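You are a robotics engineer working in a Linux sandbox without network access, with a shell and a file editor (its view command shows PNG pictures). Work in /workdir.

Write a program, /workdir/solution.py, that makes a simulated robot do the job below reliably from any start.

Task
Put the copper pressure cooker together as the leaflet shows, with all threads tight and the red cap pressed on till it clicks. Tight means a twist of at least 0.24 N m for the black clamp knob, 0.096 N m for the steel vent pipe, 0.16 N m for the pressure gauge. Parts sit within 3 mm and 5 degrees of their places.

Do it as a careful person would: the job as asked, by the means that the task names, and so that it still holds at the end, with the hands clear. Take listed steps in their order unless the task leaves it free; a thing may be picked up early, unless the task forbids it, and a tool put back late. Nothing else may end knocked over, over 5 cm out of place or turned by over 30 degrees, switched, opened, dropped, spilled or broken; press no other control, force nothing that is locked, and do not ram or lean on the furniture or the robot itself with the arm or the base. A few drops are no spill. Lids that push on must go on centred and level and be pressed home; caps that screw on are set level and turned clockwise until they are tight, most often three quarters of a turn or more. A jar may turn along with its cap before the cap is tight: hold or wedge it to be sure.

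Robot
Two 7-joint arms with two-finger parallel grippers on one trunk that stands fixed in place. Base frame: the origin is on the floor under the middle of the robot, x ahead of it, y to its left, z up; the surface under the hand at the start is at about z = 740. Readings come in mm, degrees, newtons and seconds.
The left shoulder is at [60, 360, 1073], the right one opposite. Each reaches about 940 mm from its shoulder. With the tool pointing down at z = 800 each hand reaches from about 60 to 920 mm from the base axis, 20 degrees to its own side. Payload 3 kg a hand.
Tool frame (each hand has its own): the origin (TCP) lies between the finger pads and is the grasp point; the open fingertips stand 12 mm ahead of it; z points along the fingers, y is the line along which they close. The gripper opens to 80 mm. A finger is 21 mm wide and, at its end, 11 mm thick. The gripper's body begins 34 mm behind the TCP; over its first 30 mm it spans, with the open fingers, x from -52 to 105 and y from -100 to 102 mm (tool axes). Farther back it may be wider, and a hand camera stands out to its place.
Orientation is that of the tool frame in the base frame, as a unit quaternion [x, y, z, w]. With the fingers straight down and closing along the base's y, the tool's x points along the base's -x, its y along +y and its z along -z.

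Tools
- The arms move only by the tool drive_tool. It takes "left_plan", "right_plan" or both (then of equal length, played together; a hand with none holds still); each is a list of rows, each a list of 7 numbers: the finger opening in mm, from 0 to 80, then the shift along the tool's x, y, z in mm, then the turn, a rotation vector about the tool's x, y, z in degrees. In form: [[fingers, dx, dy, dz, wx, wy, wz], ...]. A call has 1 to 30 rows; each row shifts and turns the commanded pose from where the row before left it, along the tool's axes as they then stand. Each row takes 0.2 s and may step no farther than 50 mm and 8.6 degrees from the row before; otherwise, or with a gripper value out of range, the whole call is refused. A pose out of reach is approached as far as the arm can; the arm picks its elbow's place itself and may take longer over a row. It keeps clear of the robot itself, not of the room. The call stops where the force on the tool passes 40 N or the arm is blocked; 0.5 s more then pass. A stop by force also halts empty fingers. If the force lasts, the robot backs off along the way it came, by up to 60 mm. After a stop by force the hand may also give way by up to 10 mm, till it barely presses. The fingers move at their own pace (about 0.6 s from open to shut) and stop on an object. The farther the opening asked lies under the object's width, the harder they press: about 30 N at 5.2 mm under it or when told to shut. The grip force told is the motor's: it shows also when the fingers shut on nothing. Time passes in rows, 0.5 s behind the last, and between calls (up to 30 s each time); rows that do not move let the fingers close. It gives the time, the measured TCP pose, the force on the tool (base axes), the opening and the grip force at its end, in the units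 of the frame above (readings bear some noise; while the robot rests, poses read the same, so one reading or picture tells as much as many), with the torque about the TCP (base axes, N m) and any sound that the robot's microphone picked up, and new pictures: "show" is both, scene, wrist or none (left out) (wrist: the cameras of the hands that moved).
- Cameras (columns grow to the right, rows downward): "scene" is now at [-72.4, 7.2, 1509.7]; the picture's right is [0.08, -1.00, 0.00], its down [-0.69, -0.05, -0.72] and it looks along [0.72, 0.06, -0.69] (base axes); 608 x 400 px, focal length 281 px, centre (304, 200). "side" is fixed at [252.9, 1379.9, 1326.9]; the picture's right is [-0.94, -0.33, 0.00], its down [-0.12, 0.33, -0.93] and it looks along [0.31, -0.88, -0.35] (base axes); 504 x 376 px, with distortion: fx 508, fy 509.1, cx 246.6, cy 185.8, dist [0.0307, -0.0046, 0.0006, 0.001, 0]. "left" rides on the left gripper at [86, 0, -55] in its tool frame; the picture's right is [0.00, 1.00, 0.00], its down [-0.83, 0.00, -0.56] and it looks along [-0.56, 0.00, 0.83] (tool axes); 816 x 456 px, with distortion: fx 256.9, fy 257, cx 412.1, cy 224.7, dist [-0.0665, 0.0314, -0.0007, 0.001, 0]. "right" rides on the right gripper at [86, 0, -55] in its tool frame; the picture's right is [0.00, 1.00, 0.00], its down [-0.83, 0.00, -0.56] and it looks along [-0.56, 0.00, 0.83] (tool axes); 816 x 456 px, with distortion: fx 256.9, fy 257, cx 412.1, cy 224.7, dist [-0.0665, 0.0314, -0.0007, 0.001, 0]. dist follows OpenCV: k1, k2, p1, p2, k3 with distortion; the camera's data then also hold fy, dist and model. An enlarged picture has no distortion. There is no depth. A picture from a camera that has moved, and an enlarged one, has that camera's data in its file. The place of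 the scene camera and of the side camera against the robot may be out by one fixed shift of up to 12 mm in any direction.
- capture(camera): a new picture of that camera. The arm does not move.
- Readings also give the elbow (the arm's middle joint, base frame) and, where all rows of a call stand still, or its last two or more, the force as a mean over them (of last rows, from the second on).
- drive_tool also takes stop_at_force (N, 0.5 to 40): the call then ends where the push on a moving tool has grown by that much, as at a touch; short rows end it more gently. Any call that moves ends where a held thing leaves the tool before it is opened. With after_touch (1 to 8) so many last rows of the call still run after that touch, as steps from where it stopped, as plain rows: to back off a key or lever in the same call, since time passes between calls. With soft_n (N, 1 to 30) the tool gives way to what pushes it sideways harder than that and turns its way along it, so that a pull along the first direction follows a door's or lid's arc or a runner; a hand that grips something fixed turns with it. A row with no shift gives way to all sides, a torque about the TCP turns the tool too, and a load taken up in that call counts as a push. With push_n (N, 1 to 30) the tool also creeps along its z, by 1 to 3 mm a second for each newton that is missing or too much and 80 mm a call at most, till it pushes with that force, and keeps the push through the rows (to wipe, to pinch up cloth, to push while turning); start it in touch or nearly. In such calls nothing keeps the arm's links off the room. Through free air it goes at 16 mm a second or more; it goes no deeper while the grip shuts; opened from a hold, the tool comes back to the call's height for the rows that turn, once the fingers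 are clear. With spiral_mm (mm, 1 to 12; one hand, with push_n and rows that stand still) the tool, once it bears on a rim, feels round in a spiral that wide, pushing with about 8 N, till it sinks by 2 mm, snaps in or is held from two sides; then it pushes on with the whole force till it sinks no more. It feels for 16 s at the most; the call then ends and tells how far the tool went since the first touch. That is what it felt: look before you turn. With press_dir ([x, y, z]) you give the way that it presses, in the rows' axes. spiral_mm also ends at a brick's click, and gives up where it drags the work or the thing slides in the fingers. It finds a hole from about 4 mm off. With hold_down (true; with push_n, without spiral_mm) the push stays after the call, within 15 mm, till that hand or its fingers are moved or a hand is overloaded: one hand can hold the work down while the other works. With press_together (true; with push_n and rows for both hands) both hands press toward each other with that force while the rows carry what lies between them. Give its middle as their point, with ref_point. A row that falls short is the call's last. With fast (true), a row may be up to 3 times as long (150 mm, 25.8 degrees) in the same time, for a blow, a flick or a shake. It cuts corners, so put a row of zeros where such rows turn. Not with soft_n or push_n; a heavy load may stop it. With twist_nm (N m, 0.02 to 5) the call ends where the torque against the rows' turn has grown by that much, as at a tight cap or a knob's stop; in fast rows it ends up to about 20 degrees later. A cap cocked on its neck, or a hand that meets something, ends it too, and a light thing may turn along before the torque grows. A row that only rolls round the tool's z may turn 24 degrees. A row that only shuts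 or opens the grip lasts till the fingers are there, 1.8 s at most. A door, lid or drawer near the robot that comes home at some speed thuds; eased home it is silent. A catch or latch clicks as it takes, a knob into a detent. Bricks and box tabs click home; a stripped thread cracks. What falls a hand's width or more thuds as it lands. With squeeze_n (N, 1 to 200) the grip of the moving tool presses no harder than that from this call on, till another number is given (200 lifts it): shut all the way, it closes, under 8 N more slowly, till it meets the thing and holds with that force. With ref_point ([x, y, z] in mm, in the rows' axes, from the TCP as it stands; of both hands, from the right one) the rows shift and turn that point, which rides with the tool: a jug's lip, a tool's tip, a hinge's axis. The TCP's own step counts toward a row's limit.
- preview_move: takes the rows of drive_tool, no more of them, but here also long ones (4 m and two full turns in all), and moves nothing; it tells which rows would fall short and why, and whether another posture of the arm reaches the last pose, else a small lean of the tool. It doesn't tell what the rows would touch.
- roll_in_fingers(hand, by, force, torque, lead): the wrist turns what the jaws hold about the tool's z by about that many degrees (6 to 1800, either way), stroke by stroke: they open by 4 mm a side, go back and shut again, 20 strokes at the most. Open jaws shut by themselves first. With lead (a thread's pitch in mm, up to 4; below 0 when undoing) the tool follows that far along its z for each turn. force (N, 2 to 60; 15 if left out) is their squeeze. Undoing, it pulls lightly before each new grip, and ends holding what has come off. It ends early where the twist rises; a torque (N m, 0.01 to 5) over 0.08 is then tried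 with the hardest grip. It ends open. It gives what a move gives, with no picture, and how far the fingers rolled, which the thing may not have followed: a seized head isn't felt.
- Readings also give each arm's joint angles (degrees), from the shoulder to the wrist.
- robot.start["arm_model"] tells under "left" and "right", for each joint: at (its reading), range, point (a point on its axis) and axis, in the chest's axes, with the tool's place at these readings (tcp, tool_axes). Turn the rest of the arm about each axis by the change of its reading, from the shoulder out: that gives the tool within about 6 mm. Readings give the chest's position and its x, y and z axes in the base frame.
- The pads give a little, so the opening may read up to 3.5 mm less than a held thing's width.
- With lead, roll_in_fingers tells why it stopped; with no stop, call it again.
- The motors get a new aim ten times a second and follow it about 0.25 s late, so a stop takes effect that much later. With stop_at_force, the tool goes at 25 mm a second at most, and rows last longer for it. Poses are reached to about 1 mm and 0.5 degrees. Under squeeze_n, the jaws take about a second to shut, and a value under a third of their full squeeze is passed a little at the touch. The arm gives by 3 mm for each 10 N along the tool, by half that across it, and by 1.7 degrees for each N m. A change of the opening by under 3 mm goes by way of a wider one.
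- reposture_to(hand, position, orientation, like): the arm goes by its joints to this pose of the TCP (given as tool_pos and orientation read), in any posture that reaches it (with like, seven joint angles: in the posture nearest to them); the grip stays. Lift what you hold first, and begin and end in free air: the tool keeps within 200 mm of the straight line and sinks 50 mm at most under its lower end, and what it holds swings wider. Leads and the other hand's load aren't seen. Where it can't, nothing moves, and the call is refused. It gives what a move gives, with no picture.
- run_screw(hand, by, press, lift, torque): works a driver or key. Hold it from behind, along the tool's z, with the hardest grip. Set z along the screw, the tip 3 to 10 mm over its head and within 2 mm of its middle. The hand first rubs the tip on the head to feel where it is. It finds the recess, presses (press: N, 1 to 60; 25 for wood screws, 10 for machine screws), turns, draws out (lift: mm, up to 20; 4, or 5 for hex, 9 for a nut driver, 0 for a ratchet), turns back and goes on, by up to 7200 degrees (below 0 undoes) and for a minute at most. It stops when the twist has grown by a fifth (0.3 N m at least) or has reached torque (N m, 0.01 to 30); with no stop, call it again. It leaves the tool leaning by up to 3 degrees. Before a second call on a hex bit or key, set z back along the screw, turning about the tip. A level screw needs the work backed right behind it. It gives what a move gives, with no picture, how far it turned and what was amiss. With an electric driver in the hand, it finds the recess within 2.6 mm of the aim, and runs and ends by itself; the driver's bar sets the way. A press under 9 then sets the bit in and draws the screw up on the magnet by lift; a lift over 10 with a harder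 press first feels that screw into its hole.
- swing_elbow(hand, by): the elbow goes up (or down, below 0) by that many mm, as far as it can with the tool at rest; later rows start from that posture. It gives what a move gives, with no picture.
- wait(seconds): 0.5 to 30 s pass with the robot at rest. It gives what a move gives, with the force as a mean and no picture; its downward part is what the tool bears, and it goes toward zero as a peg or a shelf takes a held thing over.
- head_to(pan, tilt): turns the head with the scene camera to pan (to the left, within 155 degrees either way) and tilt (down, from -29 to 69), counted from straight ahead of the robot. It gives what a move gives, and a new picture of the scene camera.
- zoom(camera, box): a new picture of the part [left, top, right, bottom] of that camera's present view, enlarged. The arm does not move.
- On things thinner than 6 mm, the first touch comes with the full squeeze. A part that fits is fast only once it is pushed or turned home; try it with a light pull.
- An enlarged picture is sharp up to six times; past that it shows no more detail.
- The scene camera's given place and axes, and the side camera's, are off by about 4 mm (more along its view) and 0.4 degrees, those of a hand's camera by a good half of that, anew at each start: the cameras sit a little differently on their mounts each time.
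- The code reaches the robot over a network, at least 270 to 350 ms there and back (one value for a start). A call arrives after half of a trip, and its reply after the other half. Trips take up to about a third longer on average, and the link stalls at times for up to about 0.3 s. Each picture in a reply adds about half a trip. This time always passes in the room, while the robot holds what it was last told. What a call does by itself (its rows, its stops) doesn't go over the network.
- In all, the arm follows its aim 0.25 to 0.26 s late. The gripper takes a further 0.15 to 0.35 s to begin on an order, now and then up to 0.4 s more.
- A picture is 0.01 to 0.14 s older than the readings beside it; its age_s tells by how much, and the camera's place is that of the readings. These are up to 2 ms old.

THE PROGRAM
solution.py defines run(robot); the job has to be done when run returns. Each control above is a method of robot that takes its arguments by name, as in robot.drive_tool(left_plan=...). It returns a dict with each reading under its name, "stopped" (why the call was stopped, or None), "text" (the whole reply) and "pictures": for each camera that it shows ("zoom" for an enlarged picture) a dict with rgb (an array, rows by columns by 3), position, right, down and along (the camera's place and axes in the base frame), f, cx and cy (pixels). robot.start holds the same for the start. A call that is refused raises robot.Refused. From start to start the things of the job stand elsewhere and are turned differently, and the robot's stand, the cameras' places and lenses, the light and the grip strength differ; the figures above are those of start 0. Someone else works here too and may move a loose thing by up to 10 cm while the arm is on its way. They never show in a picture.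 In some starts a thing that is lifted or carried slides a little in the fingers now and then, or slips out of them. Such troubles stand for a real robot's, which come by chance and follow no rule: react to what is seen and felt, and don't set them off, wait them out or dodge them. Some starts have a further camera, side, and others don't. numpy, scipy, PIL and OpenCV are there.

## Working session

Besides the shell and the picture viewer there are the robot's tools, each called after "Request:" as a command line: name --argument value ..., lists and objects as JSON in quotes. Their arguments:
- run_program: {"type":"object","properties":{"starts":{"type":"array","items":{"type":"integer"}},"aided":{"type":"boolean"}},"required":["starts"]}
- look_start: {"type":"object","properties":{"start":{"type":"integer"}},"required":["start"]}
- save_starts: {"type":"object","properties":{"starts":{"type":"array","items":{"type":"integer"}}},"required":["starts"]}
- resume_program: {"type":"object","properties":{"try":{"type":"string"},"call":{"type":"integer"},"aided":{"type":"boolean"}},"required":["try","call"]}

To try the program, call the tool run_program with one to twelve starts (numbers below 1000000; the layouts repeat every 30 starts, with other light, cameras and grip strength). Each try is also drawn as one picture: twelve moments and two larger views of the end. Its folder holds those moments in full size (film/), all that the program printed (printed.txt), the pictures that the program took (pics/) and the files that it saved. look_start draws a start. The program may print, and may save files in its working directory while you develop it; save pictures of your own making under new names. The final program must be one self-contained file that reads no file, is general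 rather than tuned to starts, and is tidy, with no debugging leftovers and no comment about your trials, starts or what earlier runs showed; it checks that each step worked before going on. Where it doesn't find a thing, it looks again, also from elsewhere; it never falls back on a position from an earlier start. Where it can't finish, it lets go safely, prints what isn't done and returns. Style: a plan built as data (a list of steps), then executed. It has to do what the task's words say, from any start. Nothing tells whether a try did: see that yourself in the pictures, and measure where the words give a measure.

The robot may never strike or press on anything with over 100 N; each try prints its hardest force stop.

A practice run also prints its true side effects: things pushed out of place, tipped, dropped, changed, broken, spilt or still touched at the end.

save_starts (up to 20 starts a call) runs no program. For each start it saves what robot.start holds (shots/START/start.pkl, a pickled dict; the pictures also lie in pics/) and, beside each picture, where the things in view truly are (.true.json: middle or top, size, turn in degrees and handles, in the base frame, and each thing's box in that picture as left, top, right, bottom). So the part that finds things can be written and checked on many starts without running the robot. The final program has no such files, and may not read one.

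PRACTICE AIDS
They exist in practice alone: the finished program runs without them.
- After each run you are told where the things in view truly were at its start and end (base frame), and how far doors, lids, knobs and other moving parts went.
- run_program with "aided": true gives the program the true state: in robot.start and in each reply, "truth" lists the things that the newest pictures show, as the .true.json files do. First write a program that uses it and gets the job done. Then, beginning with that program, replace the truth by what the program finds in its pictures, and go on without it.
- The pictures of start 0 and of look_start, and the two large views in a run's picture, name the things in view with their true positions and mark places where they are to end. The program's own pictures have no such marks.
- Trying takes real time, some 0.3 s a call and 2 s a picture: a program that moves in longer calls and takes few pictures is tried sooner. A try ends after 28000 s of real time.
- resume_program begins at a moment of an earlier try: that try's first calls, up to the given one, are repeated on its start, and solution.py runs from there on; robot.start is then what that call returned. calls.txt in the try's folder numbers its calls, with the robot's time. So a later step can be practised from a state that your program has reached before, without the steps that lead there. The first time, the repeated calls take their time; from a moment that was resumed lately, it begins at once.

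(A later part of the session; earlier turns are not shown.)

Request:
run_program --starts '[19,30,31,32,33,36,47,38,40,42]' --aided true

```text
start 19: the program ran to its end; ended at 2219 s after 1036 calls; force stops 0; side effects: none; picture: runs/032_start19/film.png
truly, at the start (base frame, mm): copper cooker pot middle [740.0, 4.0, 800.0], turned -90.0 degrees; cross trivet middle [851.0, 239.0, 748.0], turned -47.0 degrees; steel steamer insert middle [885.0, -166.0, 771.0], turned -90.0 degrees; blue sealing ring middle [695.0, 279.0, 745.0], turned -64.0 degrees; steel cooker lid middle [714.0, -305.0, 764.0], turned -29.0 degrees; brass valve weight middle [546.0, 136.0, 753.0], turned -48.0 degrees; black clamp knob middle [705.0, 264.0, 749.0], turned 88.0 degrees; black clamp knob middle [571.0, 209.0, 749.0], turned 138.0 degrees; steel vent pipe middle [651.0, 299.0, 756.0], turned 113.0 degrees; red safety cap middle [593.0, -71.0, 756.0], turned -90.0 degrees; pressure gauge middle [593.0, -121.0, 771.0], turned -90.0 degrees
truly, at the end (base frame, mm): copper cooker pot middle [743.0, 2.0, 800.0], turned -95.0 degrees; cross trivet middle [741.0, 3.0, 753.0], turned -5.0 degrees; steel steamer insert middle [743.0, 3.0, 792.0], turned -80.0 degrees; blue sealing ring middle [743.0, 3.0, 835.0], turned -57.0 degrees; steel cooker lid middle [744.0, 2.0, 858.0], turned -95.0 degrees; brass valve weight middle [717.0, 48.0, 884.0], turned -130.0 degrees; black clamp knob middle [753.0, 112.0, 854.0], turned 30.0 degrees; black clamp knob middle [734.0, -107.0, 854.0], turned 124.0 degrees; steel vent pipe middle [717.0, 48.0, 870.0], turned 153.0 degrees; red safety cap middle [710.0, -39.0, 862.0], turned -66.0 degrees; pressure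 gauge middle [797.0, -2.0, 877.0], turned -60.0 degrees
mount ring: the left hand was stopped on its way.
mount second knob: the second knob is not where it was.
mount weight: the right hand was stopped on its way.

start 30: the program ran to its end; ended at 3023 s after 1382 calls; force stops 0; side effects: none; picture: runs/032_start30/film.png
truly, at the start (base frame, mm): copper cooker pot middle [740.0, 146.0, 800.0], turned -90.0 degrees; cross trivet middle [851.0, 349.0, 748.0], turned -47.0 degrees; steel steamer insert middle [883.0, -63.0, 771.0], turned -103.0 degrees; blue sealing ring middle [752.0, 483.0, 745.0], turned -65.0 degrees; steel cooker lid middle [701.0, -266.0, 764.0], turned 127.0 degrees; brass valve weight middle [594.0, 119.0, 761.0], turned -87.0 degrees; black clamp knob middle [584.0, 366.0, 749.0], turned -5.0 degrees; black clamp knob middle [732.0, 499.0, 749.0], turned 54.0 degrees; steel vent pipe middle [597.0, 198.0, 764.0], turned -106.0 degrees; red safety cap middle [576.0, 255.0, 756.0], turned 15.0 degrees; pressure gauge middle [593.0, 21.0, 771.0], turned -90.0 degrees
truly, at the end (base frame, mm): copper cooker pot middle [740.0, 144.0, 800.0], turned -93.0 degrees; cross trivet middle [740.0, 145.0, 753.0], turned -93.0 degrees; steel steamer insert middle [740.0, 144.0, 792.0], turned -76.0 degrees; blue sealing ring middle [740.0, 144.0, 835.0], turned -81.0 degrees; steel cooker lid middle [739.0, 145.0, 858.0], turned -92.0 degrees; brass valve weight middle [594.0, 119.0, 761.0], turned -87.0 degrees; black clamp knob middle [745.0, 254.0, 854.0], turned -145.0 degrees; black clamp knob middle [734.0, 34.0, 854.0], turned -32.0 degrees; steel vent pipe middle [711.0, 189.0, 870.0], turned -93.0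 degrees; red safety cap middle [680.0, 130.0, 860.0], turned 58.0 degrees; pressure gauge middle [593.0, 21.0, 771.0], turned -90.0 degrees
mount ring: the left hand was stopped on its way.
mount first knob: the first knob is not where it was.
mount second knob: the left hand was stopped on its way.
mount vent pipe: the vent pipe met something over its place.
mount cap: the left hand was stopped on its way.
mount cap: no hand can move the cap from where it is.
mount cap: no hand can move the cap from where it is.
mount cap: no hand can move the cap from where it is.
mount cap: no hand can move the cap from where it is.
mount cap: no hand can move the cap from where it is.
Not done: mount cap; press cap; mount gauge; screw gauge; mount weight

start 31: the program ran to its end; ended at 682 s after 242 calls; force stops 0; side effects: none; picture: runs/032_start31/film.png
truly, at the start (base frame, mm): copper cooker pot middle [740.0, 4.0, 800.0], turned -90.0 degrees; cross trivet middle [855.0, 217.0, 748.0], turned -29.0 degrees; steel steamer insert middle [890.0, -174.0, 771.0], turned -70.0 degrees; blue sealing ring middle [690.0, 284.0, 745.0], turned -91.0 degrees; steel cooker lid middle [710.0, -353.0, 764.0], turned 131.0 degrees; brass valve weight middle [593.0, -21.0, 761.0], turned -90.0 degrees; black clamp knob middle [647.0, 198.0, 751.0], turned -77.0 degrees; black clamp knob middle [700.0, 274.0, 749.0], turned -87.0 degrees; steel vent pipe middle [580.0, -215.0, 756.0], turned 50.0 degrees; red safety cap middle [543.0, 73.0, 748.0], turned -126.0 degrees; pressure gauge middle [543.0, -168.0, 763.0], turned 154.0 degrees
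truly, at the end (base frame, mm): copper cooker pot middle [740.0, 4.0, 800.0], turned -90.0 degrees; cross trivet middle [741.0, 4.0, 753.0], turned 0.0 degrees; steel steamer insert middle [726.0, 22.0, 831.0], turned 49.0 degrees; blue sealing ring middle [690.0, 284.0, 745.0], turned -91.0 degrees; steel cooker lid middle [710.0, -353.0, 764.0], turned 131.0 degrees; brass valve weight middle [593.0, -21.0, 761.0], turned -90.0 degrees; black clamp knob middle [647.0, 198.0, 751.0], turned -77.0 degrees; black clamp knob middle [700.0, 274.0, 749.0], turned -87.0 degrees; steel vent pipe middle [580.0, -215.0, 756.0], turned 50.0 degrees; red safety cap middle [543.0, 73.0, 748.0], turned -126.0 degrees; pressure gauge middle [543.0, -168.0, 763.0], turned 154.0 degrees
mount insert: the right hand was stopped on its way.
mount insert: not found: insert.
mount insert: not found: insert.
mount insert: not found: insert.
mount insert: not found: insert.
mount insert: not found: insert.
Not done: mount insert; mount ring; mount lid; mount first knob; screw first knob; mount second knob; screw second knob; screw first knob; screw second knob; screw first knob; mount vent pipe; screw vent pipe; mount cap; press cap; mount gauge; screw gauge; mount weight

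start 32: the program ran to its end; ended at 636 s after 214 calls; force stops 0; side effects: none; picture: runs/032_start32/film.png
truly, at the start (base frame, mm): copper cooker pot middle [776.0, -31.0, 800.0], turned -90.0 degrees; cross trivet middle [895.0, 178.0, 748.0], turned -53.0 degrees; steel steamer insert middle [921.0, -201.0, 771.0], turned -90.0 degrees; blue sealing ring middle [741.0, 298.0, 745.0], turned -105.0 degrees; steel cooker lid middle [728.0, -317.0, 764.0], turned -23.0 degrees; brass valve weight middle [649.0, 134.0, 757.0], turned -86.0 degrees; black clamp knob middle [650.0, 245.0, 749.0], turned -89.0 degrees; black clamp knob middle [735.0, 320.0, 749.0], turned 154.0 degrees; steel vent pipe middle [683.0, 164.0, 756.0], turned -81.0 degrees; red safety cap middle [626.0, -104.0, 756.0], turned -91.0 degrees; pressure gauge middle [629.0, -156.0, 771.0], turned -90.0 degrees
truly, at the end (base frame, mm): copper cooker pot middle [776.0, -31.0, 800.0], turned -90.0 degrees; cross trivet middle [792.0, 187.0, 754.0], turned -95.0 degrees; steel steamer insert middle [921.0, -201.0, 771.0], turned -90.0 degrees; blue sealing ring middle [741.0, 298.0, 745.0], turned -105.0 degrees; steel cooker lid middle [728.0, -317.0, 764.0], turned -23.0 degrees; brass valve weight middle [649.0, 134.0, 757.0], turned -86.0 degrees; black clamp knob middle [650.0, 245.0, 749.0], turned -89.0 degrees; black clamp knob middle [735.0, 320.0, 749.0], turned 154.0 degrees; steel vent pipe middle [683.0, 164.0, 756.0], turned -81.0 degrees; red safety cap middle [626.0, -104.0, 756.0], turned -91.0 degrees; pressure gauge middle [629.0, -156.0, 771.0], turned -90.0 degrees
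mount trivet: the left hand was stopped on its way.
mount trivet: the trivet is not where it was.
mount trivet: the trivet is not where it was.
mount trivet: the trivet is not where it was.
mount trivet: the trivet is not where it was.
mount trivet: the trivet is not where it was.
Not done: mount trivet; mount insert; mount ring; mount lid; mount first knob; screw first knob; mount second knob; screw second knob; screw first knob; screw second knob; screw first knob; mount vent pipe; screw vent pipe; mount cap; press cap; mount gauge; screw gauge; mount weight

start 33: the program ran to its end; ended at 2310 s after 1097 calls; force stops 0; side effects: none; picture: runs/032_start33/film.png
truly, at the start (base frame, mm): copper cooker pot middle [740.0, 4.0, 800.0], turned -90.0 degrees; cross trivet middle [861.0, 225.0, 748.0], turned -41.0 degrees; steel steamer insert middle [885.0, -166.0, 771.0], turned -90.0 degrees; blue sealing ring middle [652.0, 312.0, 745.0], turned -83.0 degrees; steel cooker lid middle [703.0, -303.0, 764.0], turned -14.0 degrees; brass valve weight middle [647.0, 317.0, 753.0], turned 102.0 degrees; black clamp knob middle [583.0, 117.0, 757.0], turned -90.0 degrees; black clamp knob middle [556.0, 205.0, 749.0], turned 17.0 degrees; steel vent pipe middle [801.0, 315.0, 756.0], turned -58.0 degrees; red safety cap middle [593.0, -71.0, 756.0], turned -90.0 degrees; pressure gauge middle [593.0, -121.0, 771.0], turned -90.0 degrees
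truly, at the end (base frame, mm): copper cooker pot middle [739.0, 6.0, 800.0], turned -93.0 degrees; cross trivet middle [737.0, 6.0, 753.0], turned -3.0 degrees; steel steamer insert middle [740.0, 6.0, 792.0], turned -63.0 degrees; blue sealing ring middle [738.0, 7.0, 835.0], turned -101.0 degrees; steel cooker lid middle [738.0, 8.0, 858.0], turned -93.0 degrees; brass valve weight middle [711.0, 52.0, 884.0], turned 83.0 degrees; black clamp knob middle [745.0, 116.0, 854.0], turned -171.0 degrees; black clamp knob middle [732.0, -104.0, 854.0], turned 51.0 degrees; steel vent pipe middle [710.0, 53.0, 870.0], turned 20.0 degrees; red safety cap middle [705.0, -34.0, 862.0], turned -64.0 degrees; pressure gauge middle [791.0, 5.0, 877.0], turned -40.0 degrees
mount lid: the right hand was stopped on its way.
mount vent pipe: the left hand was stopped on its way.
mount cap: the cap does not come up.
mount gauge: the right hand was stopped on its way.
mount weight: the weight met something over its place.

start 36: the program ran to its end; ended at 2538 s after 1121 calls; force stops 0; side effects: none; picture: runs/032_start36/film.png
truly, at the start (base frame, mm): copper cooker pot middle [776.0, 110.0, 800.0], turned -90.0 degrees; cross trivet middle [894.0, 319.0, 748.0], turned -45.0 degrees; steel steamer insert middle [887.0, -109.0, 771.0], turned -69.0 degrees; blue sealing ring middle [738.0, 435.0, 745.0], turned -96.0 degrees; steel cooker lid middle [715.0, -281.0, 764.0], turned -57.0 degrees; brass valve weight middle [629.0, 85.0, 761.0], turned -90.0 degrees; black clamp knob middle [597.0, 330.0, 749.0], turned 177.0 degrees; black clamp knob middle [642.0, 430.0, 751.0], turned 47.0 degrees; steel vent pipe middle [585.0, 199.0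, 756.0], turned 176.0 degrees; red safety cap middle [577.0, 49.0, 748.0], turned -159.0 degrees; pressure gauge middle [629.0, -15.0, 771.0], turned -90.0 degrees
truly, at the end (base frame, mm): copper cooker pot middle [775.0, 109.0, 800.0], turned -91.0 degrees; cross trivet middle [774.0, 111.0, 753.0], turned -1.0 degrees; steel steamer insert middle [774.0, 110.0, 792.0], turned -39.0 degrees; blue sealing ring middle [775.0, 109.0, 835.0], turned -127.0 degrees; steel cooker lid middle [775.0, 110.0, 858.0], turned -91.0 degrees; brass valve weight middle [640.0, 125.0, 762.0], turned -80.0 degrees; black clamp knob middle [776.0, 219.0, 854.0], turned 100.0 degrees; black clamp knob middle [774.0, -1.0, 854.0], turned 94.0 degrees; steel vent pipe middle [745.0, 154.0, 870.0], turned 174.0 degrees; red safety cap middle [744.0, 67.0, 862.0], turned 155.0 degrees; pressure gauge middle [828.0, 109.0, 877.0], turned 49.0 degrees
mount trivet: the left hand was stopped on its way.
mount gauge: the left hand was stopped on its way.
mount weight: the left hand was stopped on its way.
mount weight: no hand can move the weight from where it is.
mount weight: no hand can move the weight from where it is.
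mount weight: no hand can move the weight from where it is.
mount weight: no hand can move the weight from where it is.
mount weight: no hand can move the weight from where it is.
Not done: mount weight

start 47: the program ran to its end; ended at 1310 s after 553 calls; force stops 0; side effects: none; picture: runs/032_start47/film.png
truly, at the start (base frame, mm): copper cooker pot middle [740.0, 146.0, 800.0], turned -90.0 degrees; cross trivet middle [891.0, 372.0, 748.0], turned -43.0 degrees; steel steamer insert middle [895.0, -63.0, 771.0], turned -122.0 degrees; blue sealing ring middle [681.0, 415.0, 745.0], turned -88.0 degrees; steel cooker lid middle [702.0, -243.0, 764.0], turned -134.0 degrees; brass valve weight middle [680.0, 407.0, 753.0], turned 9.0 degrees; black clamp knob middle [607.0, 313.0, 749.0], turned -113.0 degrees; black clamp knob middle [562.0, 380.0, 749.0], turned 35.0 degrees; steel vent pipe middle [572.0, 497.0, 756.0], turned -7.0 degrees; red safety cap middle [593.0, 71.0, 756.0], turned -90.0 degrees; pressure gauge middle [600.0, -91.0, 763.0], turned -55.0 degrees
truly, at the end (base frame, mm): copper cooker pot middle [740.0, 145.0, 800.0], turned -91.0 degrees; cross trivet middle [739.0, 145.0, 753.0], turned -91.0 degrees; steel steamer insert middle [741.0, 145.0, 792.0], turned -76.0 degrees; blue sealing ring middle [739.0, 144.0, 835.0], turned -118.0 degrees; steel cooker lid middle [740.0, 145.0, 858.0], turned -91.0 degrees; brass valve weight middle [680.0, 407.0, 753.0], turned 9.0 degrees; black clamp knob middle [614.0, 466.0, 750.0], turned 104.0 degrees; black clamp knob middle [741.0, 255.0, 855.0], turned -109.0 degrees; steel vent pipe middle [572.0, 497.0, 756.0], turned -7.0 degrees; red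 safety cap middle [593.0, 71.0, 756.0], turned -90.0 degrees; pressure gauge middle [600.0, -91.0, 763.0], turned -55.0 degrees
mount lid: the right hand was stopped on its way.
mount first knob: the left hand was stopped on its way.
mount second knob: no hand can move the second knob from where it is.
mount second knob: no hand can move the second knob from where it is.
mount second knob: no hand can move the second knob from where it is.
mount second knob: no hand can move the second knob from where it is.
mount second knob: no hand can move the second knob from where it is.
mount second knob: no hand can move the second knob from where it is.
Not done: mount second knob; screw second knob; screw first knob; screw second knob; screw first knob; mount vent pipe; screw vent pipe; mount cap; press cap; mount gauge; screw gauge; mount weight

start 38: the program ran to its end; ended at 2867 s after 1231 calls; force stops 0; side effects: none; picture: runs/032_start38/film.png
truly, at the start (base frame, mm): copper cooker pot middle [740.0, 146.0, 800.0], turned -90.0 degrees; cross trivet middle [876.0, 359.0, 748.0], turned -55.0 degrees; steel steamer insert middle [885.0, -24.0, 771.0], turned -90.0 degrees; blue sealing ring middle [657.0, 463.0, 745.0], turned -98.0 degrees; steel cooker lid middle [701.0, -175.0, 764.0], turned -26.0 degrees; brass valve weight middle [641.0, 302.0, 753.0], turned 57.0 degrees; black clamp knob middle [700.0, 377.0, 751.0], turned -128.0 degrees; black clamp knob middle [557.0, 342.0, 749.0], turned 6.0 degrees; steel vent pipe middle [666.0, 488.0, 756.0], turned 131.0 degrees; red safety cap middle [593.0, 71.0, 756.0], turned -90.0 degrees; pressure gauge middle [593.0, 21.0, 771.0], turned -90.0 degrees
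truly, at the end (base frame, mm): copper cooker pot middle [739.0, 145.0, 800.0], turned -92.0 degrees; cross trivet middle [739.0, 145.0, 753.0], turned -2.0 degrees; steel steamer insert middle [740.0, 145.0, 792.0], turned -62.0 degrees; blue sealing ring middle [740.0, 145.0, 835.0], turned -130.0 degrees; steel cooker lid middle [738.0, 146.0, 858.0], turned -92.0 degrees; brass valve weight middle [710.0, 189.0, 884.0], turned 25.0 degrees; black clamp knob middle [744.0, 255.0, 854.0], turned 161.0 degrees; black clamp knob middle [734.0, 35.0, 854.0], turned -126.0 degrees; steel vent pipe middle [710.0, 190.0, 870.0], turned -160.0 degrees; red safety cap middle [706.0, 103.0, 862.0], turned 147.0 degrees; pressure gauge middle [791.0, 144.0, 877.0], turned -29.0 degrees
mount second knob: the left hand was stopped on its way.
mount vent pipe: the left hand was stopped on its way.
mount cap: the left hand was stopped on its way.
mount gauge: the left hand was stopped on its way.

start 40: the program ran to its end; ended at 2099 s after 916 calls; force stops 0; side effects: none; picture: runs/032_start40/film.png
truly, at the start (base frame, mm): copper cooker pot middle [740.0, 146.0, 800.0], turned -90.0 degrees; cross trivet middle [848.0, 341.0, 748.0], turned -45.0 degrees; steel steamer insert middle [885.0, -32.0, 771.0], turned -113.0 degrees; blue sealing ring middle [723.0, 457.0, 745.0], turned -87.0 degrees; steel cooker lid middle [717.0, -168.0, 764.0], turned -19.0 degrees; brass valve weight middle [670.0, 440.0, 753.0], turned 76.0 degrees; black clamp knob middle [630.0, 369.0, 749.0], turned -146.0 degrees; black clamp knob middle [558.0, 334.0, 749.0], turned 24.0 degrees; steel vent pipe middle [657.0, 317.0, 756.0], turned -124.0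 degrees; red safety cap middle [593.0, 71.0, 756.0], turned -90.0 degrees; pressure gauge middle [593.0, 21.0, 771.0], turned -90.0 degrees
truly, at the end (base frame, mm): copper cooker pot middle [739.0, 144.0, 800.0], turned -92.0 degrees; cross trivet middle [738.0, 144.0, 753.0], turned -92.0 degrees; steel steamer insert middle [739.0, 145.0, 792.0], turned -84.0 degrees; blue sealing ring middle [738.0, 144.0, 835.0], turned -120.0 degrees; steel cooker lid middle [737.0, 144.0, 858.0], turned -92.0 degrees; brass valve weight middle [709.0, 189.0, 884.0], turned 58.0 degrees; black clamp knob middle [742.0, 254.0, 854.0], turned 52.0 degrees; black clamp knob middle [735.0, 34.0, 854.0], turned -38.0 degrees; steel vent pipe middle [708.0, 189.0, 870.0], turned -80.0 degrees; red safety cap middle [706.0, 102.0, 862.0], turned 147.0 degrees; pressure gauge middle [790.0, 142.0, 877.0], turned -28.0 degrees
mount lid: the right hand was stopped on its way.
mount second knob: the left hand was stopped on its way.
mount gauge: the left hand was stopped on its way.

start 42: the program ran to its end; ended at 1946 s after 916 calls; force stops 0; side effects: none; picture: runs/032_start42/film.png
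truly, at the start (base frame, mm): copper cooker pot middle [740.0, 146.0, 800.0], turned -90.0 degrees; cross trivet middle [837.0, 393.0, 748.0], turned -64.0 degrees; steel steamer insert middle [885.0, -24.0, 771.0], turned -90.0 degrees; blue sealing ring middle [696.0, 421.0, 745.0], turned -78.0 degrees; steel cooker lid middle [706.0, -168.0, 764.0], turned -36.0 degrees; brass valve weight middle [593.0, 121.0, 761.0], turned -90.0 degrees; black clamp knob middle [592.0, 478.0, 749.0], turned 20.0 degrees; black clamp knob middle [575.0, 389.0, 749.0], turned -108.0 degrees; steel vent pipe middle [673.0, 403.0, 756.0], turned 166.0 degrees; red safety cap middle [545.0, 67.0, 748.0], turned -132.0 degrees; pressure gauge middle [593.0, 21.0, 771.0], turned -90.0 degrees
truly, at the end (base frame, mm): copper cooker pot middle [737.0, 146.0, 800.0], turned -98.0 degrees; cross trivet middle [738.0, 147.0, 753.0], turned -97.0 degrees; steel steamer insert middle [738.0, 146.0, 792.0], turned -67.0 degrees; blue sealing ring middle [737.0, 147.0, 835.0], turned -116.0 degrees; steel cooker lid middle [738.0, 147.0, 858.0], turned -98.0 degrees; brass valve weight middle [714.0, 193.0, 884.0], turned -142.0 degrees; black clamp knob middle [723.0, 37.0, 854.0], turned -9.0 degrees; black clamp knob middle [752.0, 255.0, 854.0], turned 91.0 degrees; steel vent pipe middle [713.0, 194.0, 870.0], turned -160.0 degrees; red safety cap middle [702.0, 108.0, 862.0], turned 94.0 degrees; pressure gauge middle [790.0, 140.0, 877.0], turned -34.0 degrees
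mount cap: the left hand was stopped on its way.
```

```bash
cd /workdir; for s in 30 31 32 36 47; do r=032_start$s; echo == $r; grep -E "FORCED|fallen|SLID|WAY UP" runs/$r/log.txt | cut -c1-200 | head -9; grep -E "  id \[.*mid|track trivet.*FAILED|large trivet" runs/$r/log.txt | tail -3 | cut -c1-260; done; grep -h ELBOW runs/032*/log.txt | cut -c1-200; grep -E "SLID|WAY UP" runs/032*/log.txt | cut -c1-250
```

```text
== 032_start30
[409s c165 cpu169]   FORCED DROP ring [743.9 346.3 888.5] T0.4 y-12.1
[991s c418 cpu245]   FORCED DROP second knob [731.  499.3 817.7] T0.8 y54.2
[1672s c725 cpu331]   FORCED DROP vent pipe [710.4 188.4 874.3] T0.3 y28.2
[2024s c918 cpu361]   FORCED DROP cap [696.3 114.  898.7] T0.3 y11.7
[2611s c1199 cpu461]   id [673.2 147.2 852.2] cap [679.7 130.6 867.2] T178.3 y-180.0 mid [679.7 130.4 859.2] s0.88 tone 0.5  TRUE cap [680.0, 130.0, 860.0] y58.0 T180 err[-0.3  0.4 -0.8]
[2824s c1293 cpu496]   id [673.3 147.4 852.2] cap [679.6 130.3 867.3] T178.3 y-180.0 mid [679.8 130.2 859.3] s0.93 tone 0.7  TRUE cap [680.0, 130.0, 860.0] y58.0 T180 err[-0.2  0.2 -0.7]
[3005s c1379 cpu529]   id [673.1 147.3 852. ] cap [679.6 130.5 867.3] T178.4 y-180.0 mid [679.8 130.3 859.3] s0.93 tone 0.5  TRUE cap [680.0, 130.0, 860.0] y58.0 T180 err[-0.2  0.3 -0.7]
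== 032_start31
[306s c104 cpu160]   FORCED DROP insert [763.2 -22.2 890.5] T0.4 y26.0
[356s c130 cpu179]   fallen insert None 
[425s c157 cpu208]   fallen insert None 
[498s c183 cpu233]   fallen insert None 
[570s c210 cpu265]   fallen insert None 
[648s c236 cpu293]   fallen insert None 
[140s c46 cpu83]   id [537.5  72.5 740. ] cap [542.7  72.8 739.8] T4.3 y0.1 mid [543.1  72.4 747.8] s0.76 tone 0.3  TRUE cap [543.0, 73.0, 748.0] y-126.0 T0 err[ 0.1 -0.6 -0.2]
[158s c51 cpu90]   id [ 580. -215.  740.] vent pipe [ 580.1 -214.9  740. ] T0.0 y-0.0 mid [ 580.1 -214.9  755.9] s0.49 tone 0.4  TRUE vent pipe [580.0, -215.0, 756.0] y50.0 T0 err[ 0.1  0.1 -0.1]
[171s c55 cpu93]   id [ 537.5 -167.5  740. ] gauge [ 542.8 -168.5  740.6] T0.0 y0.0 mid [ 542.8 -168.5  763.6] s0.48 tone 0.3  TRUE gauge [543.0, -168.0, 763.0] y154.0 T0 err[-0.2 -0.5  0.6]
== 032_start32
[552s c184 cpu295]   track trivet [794.5 187.5 740.3] T0.7 y-6.1 d[-0.5  0.2 -0.3] r[-0.5  0.4  0.1] s0.30 FAILED
[589s c207 cpu298]   large trivet [795.2 187.  740.8] T0.3 y-6.6
[627s c210 cpu340]   track trivet [793.5 186.9 740.4] T1.9 y-6.2 d[-1.5 -0.1 -0.4] r[-0.3  1.8  0.4] s0.33 FAILED
== 032_start36
[296s c102 cpu192]   fallen trivet [826.9 410.2 748.5] T9.1 y-39.8  TRUE trivet [829.0, 410.0, 757.0] y-40.0 T9 err[-0.9 -0.1 -0.8]
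[1860s c834 cpu370]   FORCED DROP gauge [627.7 -14.7 822.9] T0.1 y-0.0
[2206s c982 cpu415]   FORCED DROP weight [679.6 115.8 898.8] T0.9 y-27.0
[2398s c1066 cpu463]   id [640.  122.5 747.6] weight [634.  128.  771.8] T148.3 y-41.1 mid [639.8 124.7 760.9] s0.77 tone 0.6  TRUE weight [640.0, 125.0, 762.0] y-80.0 T147 err[-0.2 -0.3 -1.1]
[2457s c1091 cpu480]   id [637.5 125.  747.6] weight [633.8 128.2 772. ] T148.3 y-41.4 mid [639.6 124.8 761.1] s0.72 tone 0.4  TRUE weight [640.0, 125.0, 762.0] y-80.0 T147 err[-0.4 -0.2 -0.9]
[2522s c1118 cpu498]   id [640.  122.5 747.6] weight [633.7 128.6 772.3] T148.1 y-41.7 mid [639.4 125.  761.5] s0.75 tone 0.4  TRUE weight [640.0, 125.0, 762.0] y-80.0 T147 err[-0.6  0.  -0.5]
== 032_start47
[504s c216 cpu178]   FORCED DROP lid [733.7  74.3 890.8] T1.2 y-97.9
[553s c242 cpu211]   fallen lid [731.7  64.  848.2] T11.3 y-100.0  TRUE lid [732.0, 69.0, 872.0] y-100.0 T11 err[ 0.1 -0.2  0.2]
[674s c290 cpu228]   FORCED DROP first knob [621.7 306.9 831.2] T0.2 y13.9
[1175s c496 cpu314]   id [612.5 467.5 740. ] second knob [613.4 466.3 758. ] T178.3 y164.4 mid [613.7 466.3 748.8] s0.69 tone 0.3  TRUE second knob [614.0, 466.0, 750.0] y104.0 T180 err[-0.3  0.3 -1.2]
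[1235s c523 cpu330]   id [615. 470. 740.] second knob [613.3 466.4 758. ] T178.0 y164.1 mid [613.6 466.4 748.8] s0.65 tone 0.2  TRUE second knob [614.0, 466.0, 750.0] y104.0 T180 err[-0.4  0.4 -1.2]
[1296s c550 cpu345]   id [612.5 467.5 740. ] second knob [613.5 466.3 757.7] T178.4 y164.1 mid [613.8 466.3 748.5] s0.68 tone 0.3  TRUE second knob [614.0, 466.0, 750.0] y104.0 T180 err[-0.2  0.3 -1.5]
[2219s c1036 cpu405] mem 294 ELBOW (444.7, 446, [21.5, -30.9, -34.9, 152.0]) (437.4, 308, [20.0, -30.3, -33.2, 152.1])
[3022s c1382 cpu537] mem 305 ELBOW (459.4, 40, [-26.4, 41.1, 15.1, 90.5]) (450.3, 1233, [26.3, -30.8, -36.1, 152.8])
[682s c242 cpu298] mem 291 ELBOW (400.1, 47, [6.6, -27.4, -20.4, 152.9]) (376.4, 240, [-2.2, -26.0, -11.5, 152.6])
[636s c214 cpu340] mem 301 ELBOW (464.8, 68, [-23.2, 56.4, 12.5, 82.2]) (401.8, 208, [8.6, -28.4, -22.2, 153.0])
[2310s c1097 cpu494] mem 295 ELBOW (437.4, 433, [20.2, -30.0, -34.0, 151.7]) (439.6, 266, [20.6, -30.1, -33.7, 152.2])
[2538s c1121 cpu503] mem 303 ELBOW (457.9, 383, [-20.8, 41.2, 0.1, 108.0]) (427.0, 835, [16.4, -29.3, -29.9, 152.5])
[2867s c1231 cpu581] mem 298 ELBOW (429.1, 32, [-24.1, 35.6, 22.8, 102.6]) (417.7, 733, [12.5, -28.5, -25.9, 152.7])
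[2099s c916 cpu435] mem 285 ELBOW (424.4, 34, [-22.1, 28.4, 12.8, 112.3]) (400.1, 43, [7.6, -27.6, -21.0, 152.9])
[1946s c916 cpu320] mem 283 ELBOW (435.3, 146, [-16.0, 49.2, 5.7, 91.4]) (405.8, 211, [9.1, -27.5, -22.8, 152.3])
[1310s c553 cpu346] mem 285 ELBOW (471.4, 76, [-20.2, 56.9, -1.8, 78.0]) (405.3, 229, [9.2, -27.2, -22.5, 152.4])
runs/032_start19/log.txt:[2042s c955 cpu377]   SLID r16/16(2) w31.4 at [807.7 -33.7 833.6] [805.8 -30.8 833.8] T0.1 y-92.9  TRUE pot [805.0, -31.0, 800.0] y-93.0 T0 err[0.3 0.1 0.3]
runs/032_start19/log.txt:[2144s c999 cpu397]   SLID r8/8(2) w31.4 at [742.8   3.8 833.6] [744.    2.3 833.9] T0.1 y-93.8  TRUE pot [743.0, 2.0, 800.0] y-95.0 T0 err[0.3 0.5 0.3]
runs/032_start42/log.txt:[1498s c695 cpu281]   SLID l0/0(0) w31.4 at [803.2 181.2 833.5] [800.7 180.2 833.9] T0.1 y-93.9  TRUE pot [800.0, 179.0, 800.0] y-94.0 T0 err[0.6 0.1 0. ]
runs/032_start42/log.txt:[1585s c734 cpu292]   SLID l0/0(0) w31.4 at [738.3 143.7 833.5] [739.  144.9 833.9] T0.0 y-96.2  TRUE pot [739.0, 144.0, 800.0] y-97.0 T0 err[-0.6  0.1 -0.1]
```

```bash
cd /workdir; sed -n '/MOUNT trivet/,$p' runs/032_start32/log.txt | grep -v "large [plbri]" | cut -c1-190 | head -24; ls runs/032_start32/ | grep trivet | tail -4; ls runs/032_start31/pics | tail -8
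```

```text
[171s c53 cpu98] MOUNT trivet
[171s c53 cpu146]   move trivet l16/16(7) w3.5 at [810. 468. 740.]
[204s c55 cpu147]   track trivet [895.5 176.8 739.9] T1.5 y37.4 d[ 0.5 -0.9  0.4] r[-1.3 -0.8 -0.2] s0.72
[208s c57 cpu147]   track trivet [895.9 176.5 739.2] T1.1 y37.4 d[ 0.4 -0.3 -0.4] r[-1.  -0.6 -0. ] s0.77
[214s c60 cpu147]   lower 12.0 touch=False F[0.  0.2 0.2] [868.4 213.1 761.3]
[219s c64 cpu147]   hold trivet  d[ 0.4  0.3 -0.6] r[-0.3  0.1  0.1] s0.70 w1.9
[223s c66 cpu148]   hold trivet  d[-0. -0. -0.] r[ 0.4  0.3 -0.1] s0.83 w1.9
[228s c68 cpu148]   lower 18.0 touch=True F[-0.8  0.9 -1.1] load [811.  466.8 739.8] T0.2 y37.4
[232s c70 cpu150]   move trivet l8/8d40(36) w3.5 at [774.9 -30.3 744.8]
[238s c72 cpu150]   track trivet [811.4 467.4 739.8] T0.3 y37.4 d[ 0.4  0.5 -0. ] r[ 0.3 -0.1  0. ] s0.63
[242s c74 cpu150]   track trivet [810.6 466.5 739.2] T0.4 y37.5 d[-0.8 -0.9 -0.7] r[ 0.2 -0.3  0.1] s0.60
[247s c76 cpu150]   lower 12.0 touch=False F[-1.4  0.9  0. ] [821.1 454.  762.3]
[251s c79 cpu151]   hold trivet  d[0.1 0.2 0.1] r[ 0.1 -1.2  0.4] s0.72 w1.8
[256s c80 cpu151]    ! drive_tool ['stopped in row 16 (left hand): the held thing left the tool; the commanded pose is now the measured one']
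[256s c80 cpu151]   TROUBLE the left hand was stopped on its way
[256s c80 cpu151] RECOVER 
[293s c102 cpu156]   large trivet [795.4 185.7 740.3] T0.1 y-6.8
[293s c102 cpu160] MOUNT trivet
[293s c102 cpu184]   move trivet l8/8d40(37) w3.5 at [774.8 -30.2 744.9]
[331s c105 cpu184]   track trivet [794.  185.6 740. ] T3.2 y-6.7 d[-1.  -0.1 -0.3] r[1.  3.  0.1] s0.27 FAILED
[331s c105 cpu184]   TROUBLE the trivet is not where it was
[331s c105 cpu184] RECOVER 
[365s c127 cpu187]   large trivet [796.  186.9 740.2] T0.2 y-6.9
[365s c127 cpu191] MOUNT trivet
d0131_track_trivet.jpg
d0158_track_trivet.jpg
d0184_track_trivet.jpg
d0210_track_trivet.jpg
261_left.json
261_left.png
265_left.json
265_left.png
267_zoom.json
267_zoom.png
269_zoom.json
269_zoom.png
```

```bash
cd /workdir; python3 - <<'E'
import cv2,numpy as np
a=cv2.imread('runs/032_start32/d0105_track_trivet.jpg'); b=cv2.imread('runs/032_start32/d0210_track_trivet.jpg')
c=cv2.imread('runs/032_start31/pics/267_zoom.png'); d=cv2.imread('runs/032_start31/pics/269_zoom.png')
cv2.imwrite('/tmp/a.jpg',np.vstack([np.hstack([a,b]),np.hstack([cv2.resize(c,(816,456)),cv2.resize(d,(816,456))])]))
E
```

```text
(no output)
```

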